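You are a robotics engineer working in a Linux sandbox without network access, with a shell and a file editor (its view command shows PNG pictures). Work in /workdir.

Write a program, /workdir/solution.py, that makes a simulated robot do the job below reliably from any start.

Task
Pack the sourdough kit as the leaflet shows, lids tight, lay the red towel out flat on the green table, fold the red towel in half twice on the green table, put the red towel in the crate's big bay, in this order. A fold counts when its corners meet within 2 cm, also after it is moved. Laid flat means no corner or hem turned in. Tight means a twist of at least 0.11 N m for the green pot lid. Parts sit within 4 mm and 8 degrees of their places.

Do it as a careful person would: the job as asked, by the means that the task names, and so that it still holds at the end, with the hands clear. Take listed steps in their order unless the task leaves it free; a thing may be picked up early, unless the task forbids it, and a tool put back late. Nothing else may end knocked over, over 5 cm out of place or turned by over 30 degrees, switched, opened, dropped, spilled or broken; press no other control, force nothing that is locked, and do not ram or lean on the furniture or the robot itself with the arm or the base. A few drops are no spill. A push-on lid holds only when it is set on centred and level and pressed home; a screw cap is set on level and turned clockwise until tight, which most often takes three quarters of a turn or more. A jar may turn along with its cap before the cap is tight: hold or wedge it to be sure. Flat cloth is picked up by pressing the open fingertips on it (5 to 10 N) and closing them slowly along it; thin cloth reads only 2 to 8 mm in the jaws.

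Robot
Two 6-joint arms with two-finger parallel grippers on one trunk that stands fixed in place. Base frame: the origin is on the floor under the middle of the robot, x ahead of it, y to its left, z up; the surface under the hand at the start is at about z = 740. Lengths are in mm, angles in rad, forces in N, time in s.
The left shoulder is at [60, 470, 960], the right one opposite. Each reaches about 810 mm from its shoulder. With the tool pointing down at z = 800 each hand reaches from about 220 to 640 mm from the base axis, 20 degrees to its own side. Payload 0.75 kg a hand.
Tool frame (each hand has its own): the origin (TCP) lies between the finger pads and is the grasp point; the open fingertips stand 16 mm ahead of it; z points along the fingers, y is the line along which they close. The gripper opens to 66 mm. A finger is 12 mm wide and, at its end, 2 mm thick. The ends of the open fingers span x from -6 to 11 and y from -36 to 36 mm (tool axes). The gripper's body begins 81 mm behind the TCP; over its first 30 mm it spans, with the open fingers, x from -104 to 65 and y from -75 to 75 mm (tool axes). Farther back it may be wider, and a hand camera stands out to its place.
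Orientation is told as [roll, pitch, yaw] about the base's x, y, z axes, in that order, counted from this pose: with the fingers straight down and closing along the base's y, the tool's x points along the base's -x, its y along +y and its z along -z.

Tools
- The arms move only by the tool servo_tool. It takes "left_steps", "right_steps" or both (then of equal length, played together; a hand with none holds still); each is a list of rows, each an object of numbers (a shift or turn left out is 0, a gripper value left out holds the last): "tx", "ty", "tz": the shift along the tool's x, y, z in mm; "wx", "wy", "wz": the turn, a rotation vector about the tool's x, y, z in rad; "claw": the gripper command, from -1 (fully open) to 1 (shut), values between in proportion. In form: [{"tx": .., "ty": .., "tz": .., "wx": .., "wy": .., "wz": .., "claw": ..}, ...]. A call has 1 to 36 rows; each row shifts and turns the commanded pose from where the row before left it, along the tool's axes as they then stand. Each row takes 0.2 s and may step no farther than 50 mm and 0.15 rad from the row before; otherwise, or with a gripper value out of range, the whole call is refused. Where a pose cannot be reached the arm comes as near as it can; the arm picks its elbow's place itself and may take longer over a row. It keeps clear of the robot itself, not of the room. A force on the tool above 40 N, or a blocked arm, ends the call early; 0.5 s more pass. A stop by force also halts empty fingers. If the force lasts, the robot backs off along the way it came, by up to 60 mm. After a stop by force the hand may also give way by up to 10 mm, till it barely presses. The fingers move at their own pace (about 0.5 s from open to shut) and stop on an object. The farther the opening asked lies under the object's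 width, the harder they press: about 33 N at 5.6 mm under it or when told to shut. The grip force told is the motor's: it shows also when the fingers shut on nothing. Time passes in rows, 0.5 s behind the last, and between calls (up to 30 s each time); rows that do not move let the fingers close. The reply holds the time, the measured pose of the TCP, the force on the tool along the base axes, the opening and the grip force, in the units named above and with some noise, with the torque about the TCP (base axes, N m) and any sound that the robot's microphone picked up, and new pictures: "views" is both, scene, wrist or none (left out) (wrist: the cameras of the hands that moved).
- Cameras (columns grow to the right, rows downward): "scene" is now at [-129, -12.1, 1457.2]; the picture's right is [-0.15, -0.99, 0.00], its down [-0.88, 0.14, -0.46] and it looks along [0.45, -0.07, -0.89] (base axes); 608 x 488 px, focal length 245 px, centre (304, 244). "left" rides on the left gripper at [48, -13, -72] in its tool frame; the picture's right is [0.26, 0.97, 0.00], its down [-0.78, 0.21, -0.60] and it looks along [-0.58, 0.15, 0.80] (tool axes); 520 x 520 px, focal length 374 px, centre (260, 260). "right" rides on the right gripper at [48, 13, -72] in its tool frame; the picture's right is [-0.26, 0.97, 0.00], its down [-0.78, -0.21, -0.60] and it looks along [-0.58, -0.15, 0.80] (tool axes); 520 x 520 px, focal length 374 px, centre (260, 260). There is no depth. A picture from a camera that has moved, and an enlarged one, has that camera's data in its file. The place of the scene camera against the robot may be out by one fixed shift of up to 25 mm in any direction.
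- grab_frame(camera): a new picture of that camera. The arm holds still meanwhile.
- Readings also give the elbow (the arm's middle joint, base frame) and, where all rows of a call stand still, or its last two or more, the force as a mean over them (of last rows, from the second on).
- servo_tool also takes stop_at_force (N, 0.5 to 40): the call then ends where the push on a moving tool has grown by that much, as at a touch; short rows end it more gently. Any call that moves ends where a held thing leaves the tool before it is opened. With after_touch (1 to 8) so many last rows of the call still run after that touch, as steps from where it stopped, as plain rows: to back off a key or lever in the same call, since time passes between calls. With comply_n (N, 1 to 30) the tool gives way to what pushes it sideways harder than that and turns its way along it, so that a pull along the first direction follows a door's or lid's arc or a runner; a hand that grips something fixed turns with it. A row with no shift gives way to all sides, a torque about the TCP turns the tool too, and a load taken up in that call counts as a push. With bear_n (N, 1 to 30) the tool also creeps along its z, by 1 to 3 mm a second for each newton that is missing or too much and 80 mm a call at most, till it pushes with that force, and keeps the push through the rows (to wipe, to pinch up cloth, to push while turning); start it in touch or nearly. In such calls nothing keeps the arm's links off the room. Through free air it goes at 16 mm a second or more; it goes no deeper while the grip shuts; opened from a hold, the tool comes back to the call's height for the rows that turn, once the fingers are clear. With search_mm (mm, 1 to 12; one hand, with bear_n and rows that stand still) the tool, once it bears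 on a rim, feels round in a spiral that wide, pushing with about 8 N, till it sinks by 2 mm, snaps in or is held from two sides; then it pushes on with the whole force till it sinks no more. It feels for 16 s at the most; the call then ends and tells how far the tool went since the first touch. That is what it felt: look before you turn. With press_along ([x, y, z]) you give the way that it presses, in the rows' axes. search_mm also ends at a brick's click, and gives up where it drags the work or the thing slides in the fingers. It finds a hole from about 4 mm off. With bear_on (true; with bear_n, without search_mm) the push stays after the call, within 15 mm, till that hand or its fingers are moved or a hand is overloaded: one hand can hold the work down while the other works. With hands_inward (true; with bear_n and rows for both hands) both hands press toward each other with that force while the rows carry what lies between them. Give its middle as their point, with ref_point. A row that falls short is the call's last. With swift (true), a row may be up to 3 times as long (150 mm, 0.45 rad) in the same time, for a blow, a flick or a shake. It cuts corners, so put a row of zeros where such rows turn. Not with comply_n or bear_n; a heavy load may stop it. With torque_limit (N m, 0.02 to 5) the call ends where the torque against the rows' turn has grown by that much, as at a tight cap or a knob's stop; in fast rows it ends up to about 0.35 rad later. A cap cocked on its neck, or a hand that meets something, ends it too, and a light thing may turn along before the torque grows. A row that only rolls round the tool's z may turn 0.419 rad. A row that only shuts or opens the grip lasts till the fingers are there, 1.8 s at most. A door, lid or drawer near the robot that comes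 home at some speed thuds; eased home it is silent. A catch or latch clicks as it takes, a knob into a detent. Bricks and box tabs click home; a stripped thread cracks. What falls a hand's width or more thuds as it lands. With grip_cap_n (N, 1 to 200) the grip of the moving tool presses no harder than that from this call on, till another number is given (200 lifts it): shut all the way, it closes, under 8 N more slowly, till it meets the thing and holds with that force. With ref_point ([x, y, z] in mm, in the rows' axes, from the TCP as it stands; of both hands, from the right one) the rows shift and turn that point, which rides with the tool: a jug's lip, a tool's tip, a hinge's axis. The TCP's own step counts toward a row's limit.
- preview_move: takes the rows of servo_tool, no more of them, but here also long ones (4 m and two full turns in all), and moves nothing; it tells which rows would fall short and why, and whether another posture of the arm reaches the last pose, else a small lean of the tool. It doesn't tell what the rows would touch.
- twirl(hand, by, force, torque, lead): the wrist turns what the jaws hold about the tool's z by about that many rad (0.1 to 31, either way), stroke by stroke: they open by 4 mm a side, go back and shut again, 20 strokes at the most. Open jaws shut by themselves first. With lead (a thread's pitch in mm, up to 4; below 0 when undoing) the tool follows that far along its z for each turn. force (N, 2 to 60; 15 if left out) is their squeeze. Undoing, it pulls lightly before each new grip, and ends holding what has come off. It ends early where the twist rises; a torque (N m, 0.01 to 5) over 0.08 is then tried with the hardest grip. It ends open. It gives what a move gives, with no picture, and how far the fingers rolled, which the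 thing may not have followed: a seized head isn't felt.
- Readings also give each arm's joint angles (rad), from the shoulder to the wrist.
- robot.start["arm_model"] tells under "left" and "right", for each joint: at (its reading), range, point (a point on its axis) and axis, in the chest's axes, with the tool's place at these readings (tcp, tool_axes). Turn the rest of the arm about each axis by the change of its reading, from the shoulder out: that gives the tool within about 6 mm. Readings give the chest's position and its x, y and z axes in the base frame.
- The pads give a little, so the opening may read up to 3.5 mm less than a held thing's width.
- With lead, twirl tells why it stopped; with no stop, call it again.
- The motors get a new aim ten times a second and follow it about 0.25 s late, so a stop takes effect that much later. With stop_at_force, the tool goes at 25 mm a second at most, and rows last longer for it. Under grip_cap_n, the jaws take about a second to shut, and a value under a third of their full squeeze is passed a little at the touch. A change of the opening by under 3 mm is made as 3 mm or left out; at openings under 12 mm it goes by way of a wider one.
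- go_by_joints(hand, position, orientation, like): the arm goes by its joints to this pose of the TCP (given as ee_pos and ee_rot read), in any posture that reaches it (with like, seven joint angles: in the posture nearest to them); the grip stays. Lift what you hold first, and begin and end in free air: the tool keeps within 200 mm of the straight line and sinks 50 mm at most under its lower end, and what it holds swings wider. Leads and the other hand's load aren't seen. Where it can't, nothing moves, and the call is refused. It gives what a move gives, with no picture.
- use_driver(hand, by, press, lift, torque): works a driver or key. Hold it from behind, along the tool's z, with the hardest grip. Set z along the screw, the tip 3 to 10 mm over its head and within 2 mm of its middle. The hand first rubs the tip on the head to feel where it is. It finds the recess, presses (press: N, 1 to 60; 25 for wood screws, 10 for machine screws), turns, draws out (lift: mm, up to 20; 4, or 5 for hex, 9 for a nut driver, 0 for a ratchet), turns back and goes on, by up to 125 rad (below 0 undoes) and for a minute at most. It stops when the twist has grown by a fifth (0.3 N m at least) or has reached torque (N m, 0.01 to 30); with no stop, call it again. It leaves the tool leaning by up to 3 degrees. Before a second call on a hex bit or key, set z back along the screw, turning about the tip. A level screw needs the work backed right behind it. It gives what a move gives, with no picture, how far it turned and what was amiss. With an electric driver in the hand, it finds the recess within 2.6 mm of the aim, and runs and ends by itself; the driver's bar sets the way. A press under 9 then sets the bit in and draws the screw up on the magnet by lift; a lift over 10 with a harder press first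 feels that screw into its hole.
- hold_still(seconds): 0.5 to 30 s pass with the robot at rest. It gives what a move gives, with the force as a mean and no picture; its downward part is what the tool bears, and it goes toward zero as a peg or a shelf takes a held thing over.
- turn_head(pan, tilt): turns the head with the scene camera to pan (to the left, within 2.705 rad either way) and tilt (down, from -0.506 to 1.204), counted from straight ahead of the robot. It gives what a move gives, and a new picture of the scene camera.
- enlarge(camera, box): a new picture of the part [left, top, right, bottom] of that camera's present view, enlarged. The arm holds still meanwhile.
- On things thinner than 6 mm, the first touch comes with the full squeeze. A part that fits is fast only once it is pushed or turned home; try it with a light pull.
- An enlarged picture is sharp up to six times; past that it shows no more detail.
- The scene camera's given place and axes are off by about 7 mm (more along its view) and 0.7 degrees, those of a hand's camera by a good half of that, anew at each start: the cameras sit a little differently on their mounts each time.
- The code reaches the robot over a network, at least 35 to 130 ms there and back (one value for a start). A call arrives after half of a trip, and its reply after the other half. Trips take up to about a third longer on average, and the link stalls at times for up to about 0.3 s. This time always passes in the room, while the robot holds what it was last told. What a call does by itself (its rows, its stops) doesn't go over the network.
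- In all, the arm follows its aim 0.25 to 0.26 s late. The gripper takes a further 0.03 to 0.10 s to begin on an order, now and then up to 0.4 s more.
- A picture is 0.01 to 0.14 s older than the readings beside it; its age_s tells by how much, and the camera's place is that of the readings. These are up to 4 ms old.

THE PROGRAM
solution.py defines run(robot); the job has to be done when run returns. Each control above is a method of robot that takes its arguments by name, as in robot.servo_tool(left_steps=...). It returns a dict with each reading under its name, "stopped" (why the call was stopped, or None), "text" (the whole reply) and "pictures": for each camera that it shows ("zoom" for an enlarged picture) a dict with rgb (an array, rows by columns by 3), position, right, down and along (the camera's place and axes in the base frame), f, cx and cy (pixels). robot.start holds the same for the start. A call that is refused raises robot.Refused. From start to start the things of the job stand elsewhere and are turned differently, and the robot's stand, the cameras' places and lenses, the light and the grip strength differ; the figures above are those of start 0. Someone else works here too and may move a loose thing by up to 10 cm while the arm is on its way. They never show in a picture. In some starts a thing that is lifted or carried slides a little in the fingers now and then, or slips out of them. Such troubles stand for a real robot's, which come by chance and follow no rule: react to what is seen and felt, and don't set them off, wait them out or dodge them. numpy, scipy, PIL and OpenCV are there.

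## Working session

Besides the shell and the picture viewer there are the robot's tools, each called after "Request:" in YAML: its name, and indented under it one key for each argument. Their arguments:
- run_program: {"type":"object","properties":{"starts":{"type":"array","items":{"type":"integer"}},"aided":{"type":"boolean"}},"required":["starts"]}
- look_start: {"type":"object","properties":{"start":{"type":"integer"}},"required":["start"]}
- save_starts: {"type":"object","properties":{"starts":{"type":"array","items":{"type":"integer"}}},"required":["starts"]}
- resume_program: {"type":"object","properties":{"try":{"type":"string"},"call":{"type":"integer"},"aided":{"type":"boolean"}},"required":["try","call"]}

Start 0 reads:
time_s: 0.0
left_ee_pos: [276.4, 86.1, 1069.8]
left_ee_rot: [0.019, 0.011, -0.004]
left_ft_force: [0.0, 0.6, 0.3]
left_ft_torque: [-0.02, 0.01, 0.02]
left_grip_width: 65.9
left_grip_force: 0.1
left_joint angles: [1.058, 0.309, 0.0, 1.121, 0.002, 1.733, 1.052]
left_elbow: [133.0, 341.0, 1228.2]
right_ee_pos: [399.0, -216.0, 1013.8]
right_ee_rot: [-0.014, 0.016, 0.002]
right_ft_force: [-0.1, 0.3, 0.3]
right_ft_torque: [-0.04, 0.04, 0.02]
right_grip_width: 65.9
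right_grip_force: 0.1
right_joint angles: [0.644, 0.239, 0.0, 1.412, 0.0, 1.513, 0.641]
right_elbow: [163.0, -393.0, 1237.1]
chest position: [0.1, 0.1, 960.0]
chest axes: [[1.0, -0.0002, 0.0], [0.0002, 1.0, 0.0], [0.0, 0.0, 1.0]]
head pan, tilt: [-0.154, 1.093]
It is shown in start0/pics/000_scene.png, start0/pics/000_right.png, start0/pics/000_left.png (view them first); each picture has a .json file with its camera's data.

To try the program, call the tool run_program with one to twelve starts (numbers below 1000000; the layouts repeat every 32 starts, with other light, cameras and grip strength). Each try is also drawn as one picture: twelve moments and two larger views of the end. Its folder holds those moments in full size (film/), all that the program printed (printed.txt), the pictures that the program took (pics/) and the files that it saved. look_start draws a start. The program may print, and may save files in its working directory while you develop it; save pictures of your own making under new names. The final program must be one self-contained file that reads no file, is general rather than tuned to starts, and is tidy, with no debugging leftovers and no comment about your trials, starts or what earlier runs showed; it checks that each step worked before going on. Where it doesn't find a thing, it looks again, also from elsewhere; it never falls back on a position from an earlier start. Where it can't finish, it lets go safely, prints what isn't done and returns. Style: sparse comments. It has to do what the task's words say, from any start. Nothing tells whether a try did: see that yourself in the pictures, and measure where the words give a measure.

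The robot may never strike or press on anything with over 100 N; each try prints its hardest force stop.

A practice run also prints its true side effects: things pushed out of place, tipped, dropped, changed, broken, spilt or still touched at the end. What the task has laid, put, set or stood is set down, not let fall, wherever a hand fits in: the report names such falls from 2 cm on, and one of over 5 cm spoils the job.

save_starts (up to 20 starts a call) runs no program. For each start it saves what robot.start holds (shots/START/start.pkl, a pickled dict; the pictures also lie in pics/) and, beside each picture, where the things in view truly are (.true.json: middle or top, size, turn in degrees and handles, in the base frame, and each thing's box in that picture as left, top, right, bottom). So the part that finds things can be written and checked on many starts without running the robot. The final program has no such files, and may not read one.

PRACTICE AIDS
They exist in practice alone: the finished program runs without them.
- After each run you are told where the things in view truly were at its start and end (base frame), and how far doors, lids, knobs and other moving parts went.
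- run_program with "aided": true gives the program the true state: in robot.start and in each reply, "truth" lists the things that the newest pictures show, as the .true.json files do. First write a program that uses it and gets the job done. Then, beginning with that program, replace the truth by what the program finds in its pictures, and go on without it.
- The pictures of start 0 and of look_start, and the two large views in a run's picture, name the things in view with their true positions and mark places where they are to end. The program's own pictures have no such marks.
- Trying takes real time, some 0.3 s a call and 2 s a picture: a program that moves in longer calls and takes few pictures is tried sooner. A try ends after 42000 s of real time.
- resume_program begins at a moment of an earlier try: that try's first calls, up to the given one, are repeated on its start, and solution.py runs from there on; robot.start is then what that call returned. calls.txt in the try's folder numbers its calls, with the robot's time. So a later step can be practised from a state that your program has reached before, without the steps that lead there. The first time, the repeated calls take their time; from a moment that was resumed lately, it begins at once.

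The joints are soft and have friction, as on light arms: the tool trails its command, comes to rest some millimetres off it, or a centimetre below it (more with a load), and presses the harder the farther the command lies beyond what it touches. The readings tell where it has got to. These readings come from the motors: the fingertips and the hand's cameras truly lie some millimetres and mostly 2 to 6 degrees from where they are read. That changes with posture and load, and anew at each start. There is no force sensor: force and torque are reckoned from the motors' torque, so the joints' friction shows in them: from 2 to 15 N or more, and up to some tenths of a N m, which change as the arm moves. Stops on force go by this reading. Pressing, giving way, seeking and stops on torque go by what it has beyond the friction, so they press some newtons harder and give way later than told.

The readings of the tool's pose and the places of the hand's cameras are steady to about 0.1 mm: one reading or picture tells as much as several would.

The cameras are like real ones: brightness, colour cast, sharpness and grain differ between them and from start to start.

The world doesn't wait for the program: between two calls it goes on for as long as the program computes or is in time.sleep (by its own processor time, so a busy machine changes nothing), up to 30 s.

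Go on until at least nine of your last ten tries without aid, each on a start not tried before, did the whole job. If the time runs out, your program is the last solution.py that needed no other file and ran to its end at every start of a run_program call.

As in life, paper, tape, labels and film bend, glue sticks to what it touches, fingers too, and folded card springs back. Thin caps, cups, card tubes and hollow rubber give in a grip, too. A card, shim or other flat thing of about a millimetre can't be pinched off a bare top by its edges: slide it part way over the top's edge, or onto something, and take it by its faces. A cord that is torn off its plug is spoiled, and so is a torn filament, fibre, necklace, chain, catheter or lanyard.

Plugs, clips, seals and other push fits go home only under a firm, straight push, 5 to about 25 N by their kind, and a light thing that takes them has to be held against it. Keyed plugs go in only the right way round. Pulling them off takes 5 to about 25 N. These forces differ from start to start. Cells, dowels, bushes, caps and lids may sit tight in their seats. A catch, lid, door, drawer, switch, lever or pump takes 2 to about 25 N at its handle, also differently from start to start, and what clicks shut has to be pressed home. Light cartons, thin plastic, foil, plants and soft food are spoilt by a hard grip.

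```bash
cd /workdir; ls -laR . | head -50; cat start0/pics/*.json; nproc; free -g; python3 -c "import cv2, numpy, scipy; print(cv2.__version__, numpy.__version__, scipy.__version__)"; pip list 2>/dev/null
```

```text
.:
total 16
drwxr-xr-x  4 agent agent 4096 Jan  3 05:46 .
drwxr-xr-x 22 root  root  4096 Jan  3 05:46 ..
drwxr-xr-x  2 agent agent 4096 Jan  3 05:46 pics
drwxr-xr-x  3 agent agent 4096 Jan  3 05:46 start0

./pics:
total 8
drwxr-xr-x 2 agent agent 4096 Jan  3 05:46 .
drwxr-xr-x 4 agent agent 4096 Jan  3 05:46 ..

./start0:
total 12
drwxr-xr-x 3 agent agent 4096 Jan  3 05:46 .
drwxr-xr-x 4 agent agent 4096 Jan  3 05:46 ..
drwxr-xr-x 2 agent agent 4096 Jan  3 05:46 pics

./start0/pics:
total 1076
drwxr-xr-x 2 agent agent   4096 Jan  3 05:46 .
drwxr-xr-x 3 agent agent   4096 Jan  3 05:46 ..
-rw-r--r-- 1 agent agent    195 Jan  1  1970 000_left.json
-rw-r--r-- 1 agent agent 355333 Jan  1  1970 000_left.png
-rw-r--r-- 1 agent agent    199 Jan  1  1970 000_right.json
-rw-r--r-- 1 agent agent 337842 Jan  1  1970 000_right.png
-rw-r--r-- 1 agent agent    197 Jan  1  1970 000_scene.json
-rw-r--r-- 1 agent agent 382665 Jan  1  1970 000_scene.png
{"position": [228.9, 72.2, 1143.0], "right": [-0.2535, 0.9671, 0.0209], "down": [0.7823, 0.1922, 0.5924], "along": [0.5689, 0.1666, -0.8054], "f": 374.5, "cx": 260.0, "cy": 260.0, "age_s": 0.096}{"position": [351.6, -202.2, 1087.6], "right": [0.2529, 0.9673, -0.0169], "down": [0.7855, -0.1952, 0.5874], "along": [0.5649, -0.1618, -0.8091], "f": 374.5, "cx": 260.0, "cy": 260.0, "age_s": 0.097}{"position": [-129.0, -12.1, 1457.2], "right": [-0.154, -0.9881, 0.0], "down": [-0.8771, 0.1367, -0.4604], "along": [0.4549, -0.0709, -0.8877], "f": 244.9, "cx": 304.0, "cy": 244.0, "age_s": 0.088}2
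               total        used        free      shared  buff/cache   available
Mem:               3           0           3           0           0           3
Swap:              0           0           0
4.12.0 2.3.5 1.16.1
```

View /workdir/start0/pics/000_scene.png

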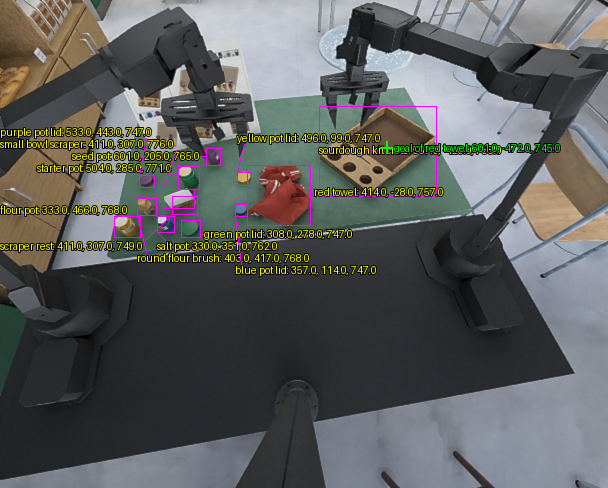

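View /workdir/start0/pics/000_right.png

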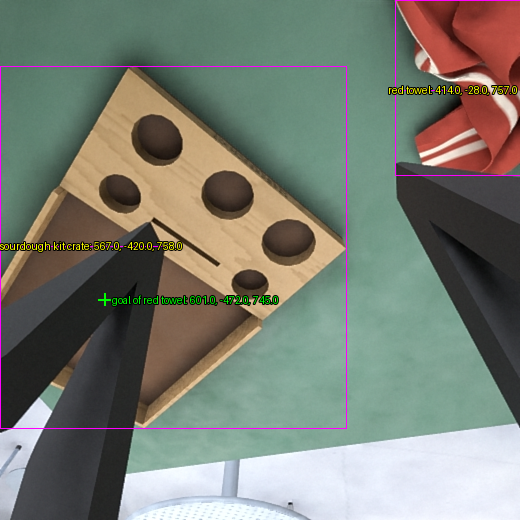

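View /workdir/start0/pics/000_left.png

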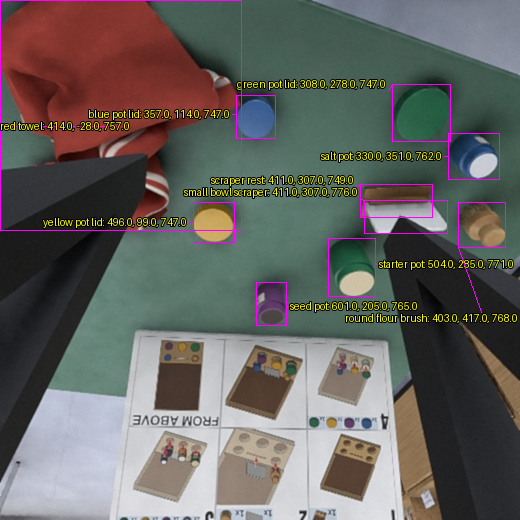

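Request:
save_starts:
  starts: [0,1,2,3,4,5,6,7,8,9,10,11,12,13,14,15]

```text
shots/0: start.pkl, pics/000_scene.true.json, pics/000_right.true.json, pics/000_left.true.json
shots/1: start.pkl, pics/000_scene.true.json, pics/000_right.true.json, pics/000_left.true.json
shots/2: start.pkl, pics/000_scene.true.json, pics/000_right.true.json, pics/000_left.true.json
shots/3: start.pkl, pics/000_scene.true.json, pics/000_right.true.json, pics/000_left.true.json
shots/4: start.pkl, pics/000_scene.true.json, pics/000_right.true.json, pics/000_left.true.json
shots/5: start.pkl, pics/000_scene.true.json, pics/000_right.true.json, pics/000_left.true.json
shots/6: start.pkl, pics/000_scene.true.json, pics/000_right.true.json, pics/000_left.true.json
shots/7: start.pkl, pics/000_scene.true.json, pics/000_right.true.json, pics/000_left.true.json
shots/8: start.pkl, pics/000_scene.true.json, pics/000_right.true.json, pics/000_left.true.json
shots/9: start.pkl, pics/000_scene.true.json, pics/000_right.true.json, pics/000_left.true.json
shots/10: start.pkl, pics/000_scene.true.json, pics/000_right.true.json, pics/000_left.true.json
shots/11: start.pkl, pics/000_scene.true.json, pics/000_right.true.json, pics/000_left.true.json
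shots/12: start.pkl, pics/000_scene.true.json, pics/000_right.true.json, pics/000_left.true.json
shots/13: start.pkl, pics/000_scene.true.json, pics/000_right.true.json, pics/000_left.true.json
shots/14: start.pkl, pics/000_scene.true.json, pics/000_right.true.json, pics/000_left.true.json
shots/15: start.pkl, pics/000_scene.true.json, pics/000_right.true.json, pics/000_left.true.json
```

```bash
cd /workdir; ls -R shots/0; python3 -c "
import json,pickle,pprint
for t in json.load(open('shots/0/pics/000_scene.true.json')) if isinstance(json.load(open('shots/0/pics/000_scene.true.json')),list) else json.load(open('shots/0/pics/000_scene.true.json')).items(): print(t)
s=pickle.load(open('shots/0/start.pkl','rb'))
for k,v in s.items():
    if k=='pictures':
        for c,p in v.items(): print(c,{a:(b if a!='rgb' else b.shape) for a,b in p.items()})
    else: print(k, ':', v)
"
```

```text
shots/0:
pics
start.pkl

shots/0/pics:
000_left.json
000_left.png
000_left.true.json
000_right.json
000_right.png
000_right.true.json
000_scene.json
000_scene.png
000_scene.true.json
('time_s', 0.0)
('things', [{'name': 'sourdough kit crate', 'centre': [567.0, -420.0, 758.0], 'size': [252.0, 390.0, 36.0], 'yaw': -146.0, 'tilt': 0, 'foot_top_z': [740.0, 776.0], 'box': [319, 106, 436, 196]}, {'name': 'starter pot', 'centre': [504.0, 285.0, 771.0], 'size': [52.0, 52.0, 62.0], 'yaw': 110.0, 'tilt': 0, 'foot_top_z': [740.0, 802.0], 'box': [178, 166, 199, 189]}, {'name': 'flour pot', 'centre': [333.0, 466.0, 768.0], 'size': [47.0, 47.0, 56.0], 'yaw': -43.0, 'tilt': 0, 'foot_top_z': [740.0, 796.0], 'box': [114, 216, 140, 237]}, {'name': 'seed pot', 'centre': [601.0, 205.0, 765.0], 'size': [42.0, 42.0, 50.0], 'yaw': 9.0, 'tilt': 0, 'foot_top_z': [740.0, 790.0], 'box': [206, 148, 220, 165]}, {'name':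 'salt pot', 'centre': [330.0, 351.0, 762.0], 'size': [37.0, 37.0, 44.0], 'yaw': -121.0, 'tilt': 0, 'foot_top_z': [740.0, 784.0], 'box': [157, 216, 174, 232]}, {'name': 'round flour brush', 'centre': [403.0, 417.0, 768.0], 'size': [38.0, 38.0, 56.0], 'yaw': -93.0, 'tilt': 0, 'foot_top_z': [740.0, 796.0], 'box': [137, 198, 156, 215]}, {'name': 'small bowl scraper', 'centre': [411.0, 307.0, 776.0], 'size': [80.0, 4.0, 60.0], 'yaw': -72.0, 'tilt': 0, 'foot_top_z': [746.0, 806.0], 'box': [163, 189, 194, 208]}, {'name': 'green pot lid', 'centre': [308.0, 278.0, 747.0], 'size': [54.0, 54.0, 15.0], 'yaw': 84.0, 'tilt': 0, 'foot_top_z': [740.0, 755.0], 'box': [181, 220, 200, 237]}, {'name': 'yellow pot lid', 'centre': [496.0, 99.0, 747.0], 'size': [49.0, 49.0, 15.0], 'yaw': 173.0, 'tilt': 0, 'foot_top_z': [740.0, 755.0], 'box': [237, 172, 251, 185]}, {'name': 'purple pot lid', 'centre': [533.0, 443.0, 747.0], 'size': [44.0, 44.0, 15.0], 'yaw': -25.0, 'tilt': 0, 'foot_top_z': [740.0, 755.0], 'box': [139, 175, 154, 187]}, {'name': 'blue pot lid', 'centre': [357.0, 114.0, 747.0], 'size': [39.0, 39.0, 15.0], 'yaw': 46.0, 'tilt': 0, 'foot_top_z': [740.0, 755.0], 'box': [235, 204, 247, 216]}, {'name': 'red towel', 'centre': [414.0, -28.0, 757.0], 'corners': [[525.0, -1.0, 756.0], [348.0, 95.0, 752.0], [273.0, -49.0, 745.0], [531.0, -96.0, 743.0]], 'top_z': 801.0, 'own_corners': [[471.0, 8.0, 741.0], [531.0, -96.0, 743.0], [353.0, -21.0, 748.0], [348.0, 95.0, 752.0]], 'lies_open': 0.26, 'box': [247, 165, 310, 225]}, {'name': 'green table', 'top': [600.0, -70.0, 740.0], 'size': [1180.0, 680.0], 'yaw': -90.0}, {'name': "crate's big bay", 'top': [601.0, -472.0, 745.0], 'size': [236.0, 250.0], 'yaw': -146.0}, {'name': 'scraper rest', 'centre': [411.0, 307.0, 749.0], 'size': [80.0, 40.0, 18.0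], 'yaw': -72.0, 'tilt': 0, 'foot_top_z': [740.0, 758.0], 'box': [172, 196, 197, 214]}])
stopped : None
text : time_s: 0.0
left_ee_pos: [276.4, 86.1, 1069.8]
left_ee_rot: [0.019, 0.011, -0.004]
left_ft_force: [0.0, 0.6, 0.3]
left_ft_torque: [-0.02, 0.01, 0.02]
left_grip_width: 65.9
left_grip_force: 0.1
left_joint angles: [1.058, 0.309, 0.0, 1.121, 0.002, 1.733, 1.052]
left_elbow: [133.0, 341.0, 1228.2]
right_ee_pos: [399.0, -216.0, 1013.8]
right_ee_rot: [-0.014, 0.016, 0.002]
right_ft_force: [-0.1, 0.3, 0.3]
right_ft_torque: [-0.04, 0.04, 0.02]
right_grip_width: 65.9
right_grip_force: 0.1
right_joint angles: [0.644, 0.239, 0.0, 1.412, 0.0, 1.513, 0.641]
right_elbow: [163.0, -393.0, 1237.1]
chest position: [0.1, 0.1, 960.0]
chest axes: [[1.0, -0.0002, 0.0], [0.0002, 1.0, 0.0], [0.0, 0.0, 1.0]]
head pan, tilt: [-0.154, 1.093]
time_s : 0.0
left_ee_pos : [276.4, 86.1, 1069.8]
left_ee_rot : [0.019, 0.011, -0.004]
left_ft_force : [0.0, 0.6, 0.3]
left_ft_torque : [-0.02, 0.01, 0.02]
left_grip_width : 65.9
left_grip_force : 0.1
left_joint angles : [1.058, 0.309, 0.0, 1.121, 0.002, 1.733, 1.052]
left_elbow : [133.0, 341.0, 1228.2]
right_ee_pos : [399.0, -216.0, 1013.8]
right_ee_rot : [-0.014, 0.016, 0.002]
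right_ft_force : [-0.1, 0.3, 0.3]
right_ft_torque : [-0.04, 0.04, 0.02]
right_grip_width : 65.9
right_grip_force : 0.1
right_joint angles : [0.644, 0.239, 0.0, 1.412, 0.0, 1.513, 0.641]
right_elbow : [163.0, -393.0, 1237.1]
chest position : [0.1, 0.1, 960.0]
chest axes : [[1.0, -0.0002, 0.0], [0.0002, 1.0, 0.0], [0.0, 0.0, 1.0]]
head pan, tilt : [-0.154, 1.093]
scene {'position': array([-129. ,  -12.1, 1457.2]), 'right': array([-0.154 , -0.9881,  0.    ]), 'down': array([-0.8771,  0.1367, -0.4604]), 'along': array([ 0.4549, -0.0709, -0.8877]), 'f': 244.9, 'cx': 304.0, 'cy': 244.0, 'age_s': 0.088, 'rgb': (488, 608, 3)}
right {'position': array([ 351.6, -202.2, 1087.6]), 'right': array([ 0.2529,  0.9673, -0.0169]), 'down': array([ 0.7855, -0.1952,  0.5874]), 'along': array([ 0.5649, -0.1618, -0.8091]), 'f': 374.5, 'cx': 260.0, 'cy': 260.0, 'age_s': 0.097, 'rgb': (520, 520, 3)}
left {'position': array([ 228.9,   72.2, 1143. ]), 'right': array([-0.2535,  0.9671,  0.0209]), 'down': array([0.7823, 0.1922, 0.5924]), 'along': array([ 0.5689,  0.1666, -0.8054]), 'f': 374.5, 'cx': 260.0, 'cy': 260.0, 'age_s': 0.096, 'rgb': (520, 520, 3)}
arm_model : {'left': {'at': [1.05697, 0.30927, 0.0, 1.1212, 0.00105, 1.73311, 1.05278], 'range': [[-3.05433, 3.05433], [-1.81514, 1.22173], [0.0, 0.0], [0.03491, 3.10669], [-3.05433, 3.05433], [-1.8326, 2.19911], [-3.05433, 3.05433]], 'point': [[60.0, 470.0, -48.1], [60.0, 470.0, 0.0], [60.0, 470.0, 0.0], [132.8, 341.1, 267.6], [230.1, 168.6, 295.6], [278.8, 82.4, 309.6], [277.5, 84.3, 204.8]], 'axis': [[0.0, 0.0, -1.0], [0.8709, 0.4915, 0.0], [0.0, 0.0, 0.0], [0.8709, 0.4915, 0.0], [-0.4866, 0.8623, -0.1398], [0.871, 0.4913, -0.0011], [0.0118, -0.0188, 0.9998]], 'slides': [False, False, False, False, False, False, False], 'tcp': [276.5, 86.1, 109.9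], 'tool_axes': [[-0.9999, 0.0035, 0.0111], [0.0037, 0.9998, 0.0187], [-0.011, 0.0188, -0.9998]]}, 'right': {'at': [0.64333, 0.23859, 0.0, 1.41197, -0.00052, 1.51233, 0.64054], 'range': [[-3.05433, 3.05433], [-1.81514, 1.22173], [0.0, 0.0], [0.03491, 3.10669], [-3.05433, 3.05433], [-1.8326, 2.19911], [-3.05433, 3.05433]], 'point': [[60.0, -470.0, -48.0], [60.0, -470.0, 0.0], [60.0, -470.0, 0.0], [163.0, -392.8, 277.4], [322.5, -273.2, 261.5], [402.3, -213.4, 253.5], [400.5, -214.7, 148.8]], 'axis': [[0.0, 0.0, 1.0], [-0.5999, 0.8001, 0.0], [0.0, 0.0, 0.0], [-0.5999, 0.8001, 0.0], [0.7976, 0.598, -0.0797], [-0.5999, 0.8001, -0.0005], [-0.0168, -0.0132, -0.9998]], 'slides': [False, False, False, False, False, False, False], 'tcp': [399.0, -216.0, 53.8], 'tool_axes': [[-0.9999, -0.0019, 0.016], [-0.0021, 0.9999, -0.0132], [-0.016, -0.0132, -0.9998]]}}
```

Request:
save_starts:
  starts: [16,17,18,19,20,21,22,23,24,25,26,27,28,29,30,31]

```text
shots/16: start.pkl, pics/000_scene.true.json, pics/000_right.true.json, pics/000_left.true.json
shots/17: start.pkl, pics/000_scene.true.json, pics/000_right.true.json, pics/000_left.true.json
shots/18: start.pkl, pics/000_scene.true.json, pics/000_right.true.json, pics/000_left.true.json
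shots/19: start.pkl, pics/000_scene.true.json, pics/000_right.true.json, pics/000_left.true.json
shots/20: start.pkl, pics/000_scene.true.json, pics/000_right.true.json, pics/000_left.true.json
shots/21: start.pkl, pics/000_scene.true.json, pics/000_right.true.json, pics/000_left.true.json
shots/22: start.pkl, pics/000_scene.true.json, pics/000_right.true.json, pics/000_left.true.json
shots/23: start.pkl, pics/000_scene.true.json, pics/000_right.true.json, pics/000_left.true.json
shots/24: start.pkl, pics/000_scene.true.json, pics/000_right.true.json, pics/000_left.true.json
shots/25: start.pkl, pics/000_scene.true.json, pics/000_right.true.json, pics/000_left.true.json
shots/26: start.pkl, pics/000_scene.true.json, pics/000_right.true.json, pics/000_left.true.json
shots/27: start.pkl, pics/000_scene.true.json, pics/000_right.true.json, pics/000_left.true.json
shots/28: start.pkl, pics/000_scene.true.json, pics/000_right.true.json, pics/000_left.true.json
shots/29: start.pkl, pics/000_scene.true.json, pics/000_right.true.json, pics/000_left.true.json
shots/30: start.pkl, pics/000_scene.true.json, pics/000_right.true.json, pics/000_left.true.json
shots/31: start.pkl, pics/000_scene.true.json, pics/000_right.true.json, pics/000_left.true.json
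```

```bash
cd /workdir; mkdir -p v; cat > mont.py <<'E'
import sys, cv2, numpy as np
def mont(ims, cols, out, scale=1.0):
    ims=[cv2.imread(i) if isinstance(i,str) else i for i in ims]
    if scale!=1: ims=[cv2.resize(i,None,fx=scale,fy=scale,interpolation=cv2.INTER_AREA if scale<1 else cv2.INTER_CUBIC) for i in ims]
    h=max(i.shape[0] for i in ims); w=max(i.shape[1] for i in ims)
    rows=(len(ims)+cols-1)//cols
    M=np.zeros((rows*h,cols*w,3),np.uint8)
    for k,i in enumerate(ims):
        M[k//cols*h:k//cols*h+i.shape[0],k%cols*w:k%cols*w+i.shape[1]]=i
    cv2.imwrite(out,M)
if __name__=='__main__':
    ims=[]
    for f in sys.argv[4:]:
        i=cv2.imread(f); cv2.putText(i,f.split('/')[-1][:-4],(5,18),0,0.6,(0,255,255),2); ims.append(i)
    mont(ims,int(sys.argv[2]),sys.argv[1],float(sys.argv[3]))
E
python3 -c "
from mont import *
for k in range(2):
    mont([cv2.imread(f'shots/{i}/pics/000_scene.png')[20:300,60:560] for i in range(16*k,16*k+16)],4,f'v/all{k}.png')
import json
for i in range(32):
    T={t['name']:t for t in json.load(open(f'shots/{i}/pics/000_scene.true.json'))['things']}
    print(i,[ (n, t.get('size')) for n,t in T.items()] if i<3 else '', T['green table'] if 'green table' in T else list(T))
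"
```

```text
0 [('sourdough kit crate', [252.0, 390.0, 36.0]), ('starter pot', [52.0, 52.0, 62.0]), ('flour pot', [47.0, 47.0, 56.0]), ('seed pot', [42.0, 42.0, 50.0]), ('salt pot', [37.0, 37.0, 44.0]), ('round flour brush', [38.0, 38.0, 56.0]), ('small bowl scraper', [80.0, 4.0, 60.0]), ('green pot lid', [54.0, 54.0, 15.0]), ('yellow pot lid', [49.0, 49.0, 15.0]), ('purple pot lid', [44.0, 44.0, 15.0]), ('blue pot lid', [39.0, 39.0, 15.0]), ('red towel', None), ('green table', [1180.0, 680.0]), ("crate's big bay", [236.0, 250.0]), ('scraper rest', [80.0, 40.0, 18.0])] {'name': 'green table', 'top': [600.0, -70.0, 740.0], 'size': [1180.0, 680.0], 'yaw': -90.0}
1 [('sourdough kit crate', [252.0, 390.0, 36.0]), ('starter pot', [52.0, 52.0, 62.0]), ('flour pot', [47.0, 47.0, 56.0]), ('seed pot', [42.0, 42.0, 50.0]), ('salt pot', [37.0, 37.0, 44.0]), ('round flour brush', [38.0, 38.0, 56.0]), ('small bowl scraper', [80.0, 4.0, 60.0]), ('green pot lid', [54.0, 54.0, 15.0]), ('yellow pot lid', [49.0, 49.0, 15.0]), ('purple pot lid', [44.0, 44.0, 15.0]), ('blue pot lid', [39.0, 39.0, 15.0]), ('red towel', None), ('green table', [1180.0, 680.0]), ("crate's big bay", [236.0, 250.0]), ('scraper rest', [80.0, 40.0, 18.0]), ('sourdough kit leaflet', [420.0, 193.0, 265.0])] {'name': 'green table', 'top': [550.0, 80.0, 740.0], 'size': [1180.0, 680.0], 'yaw': -90.0}
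2 [('sourdough kit crate', [252.0, 390.0, 36.0]), ('starter pot', [52.0, 52.0, 62.0]), ('flour pot', [47.0, 47.0, 56.0]), ('seed pot', [42.0, 42.0, 50.0]), ('salt pot', [37.0, 37.0, 44.0]), ('round flour brush', [38.0, 38.0, 56.0]), ('small bowl scraper', [80.0, 4.0, 60.0]), ('green pot lid', [54.0, 54.0, 15.0]), ('yellow pot lid', [49.0, 49.0, 15.0]), ('purple pot lid', [44.0, 44.0, 15.0]), ('blue pot lid', [39.0, 39.0, 15.0]), ('red towel', None), ('green table', [1180.0, 680.0]), ("crate's big bay", [236.0, 250.0]), ('scraper rest', [80.0, 40.0, 18.0])] {'name': 'green table', 'top': [600.0, -20.0, 740.0], 'size': [1180.0, 680.0], 'yaw': -90.0}
3  {'name': 'green table', 'top': [600.0, -120.0, 740.0], 'size': [1180.0, 680.0], 'yaw': -90.0}
4  {'name': 'green table', 'top': [550.0, 30.0, 740.0], 'size': [1180.0, 680.0], 'yaw': -90.0}
5  {'name': 'green table', 'top': [550.0, -170.0, 740.0], 'size': [1180.0, 680.0], 'yaw': -90.0}
6  {'name': 'green table', 'top': [600.0, -120.0, 740.0], 'size': [1180.0, 680.0], 'yaw': -90.0}
7  {'name': 'green table', 'top': [550.0, -70.0, 740.0], 'size': [1180.0, 680.0], 'yaw': -90.0}
8  {'name': 'green table', 'top': [550.0, -70.0, 740.0], 'size': [1180.0, 680.0], 'yaw': -90.0}
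9  {'name': 'green table', 'top': [600.0, -120.0, 740.0], 'size': [1180.0, 680.0], 'yaw': -90.0}
10  {'name': 'green table', 'top': [600.0, 80.0, 740.0], 'size': [1180.0, 680.0], 'yaw': -90.0}
11  {'name': 'green table', 'top': [650.0, 30.0, 740.0], 'size': [1180.0, 680.0], 'yaw': -90.0}
12  {'name': 'green table', 'top': [600.0, -120.0, 740.0], 'size': [1180.0, 680.0], 'yaw': -90.0}
13  {'name': 'green table', 'top': [550.0, -170.0, 740.0], 'size': [1180.0, 680.0], 'yaw': -90.0}
14  {'name': 'green table', 'top': [600.0, 30.0, 740.0], 'size': [1180.0, 680.0], 'yaw': -90.0}
15  {'name': 'green table', 'top': [600.0, -220.0, 740.0], 'size': [1180.0, 680.0], 'yaw': -90.0}
16  {'name': 'green table', 'top': [650.0, 30.0, 740.0], 'size': [1180.0, 680.0], 'yaw': -90.0}
17  {'name': 'green table', 'top': [600.0, -20.0, 740.0], 'size': [1180.0, 680.0], 'yaw': -90.0}
18  {'name': 'green table', 'top': [600.0, -20.0, 740.0], 'size': [1180.0, 680.0], 'yaw': -90.0}
19  {'name': 'green table', 'top': [600.0, 80.0, 740.0], 'size': [1180.0, 680.0], 'yaw': -90.0}
20  {'name': 'green table', 'top': [600.0, -70.0, 740.0], 'size': [1180.0, 680.0], 'yaw': -90.0}
21  {'name': 'green table', 'top': [600.0, -120.0, 740.0], 'size': [1180.0, 680.0], 'yaw': -90.0}
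22  {'name': 'green table', 'top': [550.0, -170.0, 740.0], 'size': [1180.0, 680.0], 'yaw': -90.0}
23  {'name': 'green table', 'top': [600.0, -20.0, 740.0], 'size': [1180.0, 680.0], 'yaw': -90.0}
24  {'name': 'green table', 'top': [600.0, 80.0, 740.0], 'size': [1180.0, 680.0], 'yaw': -90.0}
25  {'name': 'green table', 'top': [600.0, 30.0, 740.0], 'size': [1180.0, 680.0], 'yaw': -90.0}
26  {'name': 'green table', 'top': [550.0, 30.0, 740.0], 'size': [1180.0, 680.0], 'yaw': -90.0}
27  ['sourdough kit crate', 'starter pot', 'flour pot', 'seed pot', 'salt pot', 'round flour brush', 'small bowl scraper', 'green pot lid', 'yellow pot lid', 'purple pot lid', 'blue pot lid', 'red towel', "crate's big bay", 'scraper rest']
28  {'name': 'green table', 'top': [600.0, -20.0, 740.0], 'size': [1180.0, 680.0], 'yaw': -90.0}
29  {'name': 'green table', 'top': [550.0, 30.0, 740.0], 'size': [1180.0, 680.0], 'yaw': -90.0}
30  {'name': 'green table', 'top': [600.0, -20.0, 740.0], 'size': [1180.0, 680.0], 'yaw': -90.0}
31  {'name': 'green table', 'top': [550.0, -170.0, 740.0], 'size': [1180.0, 680.0], 'yaw': -90.0}
```

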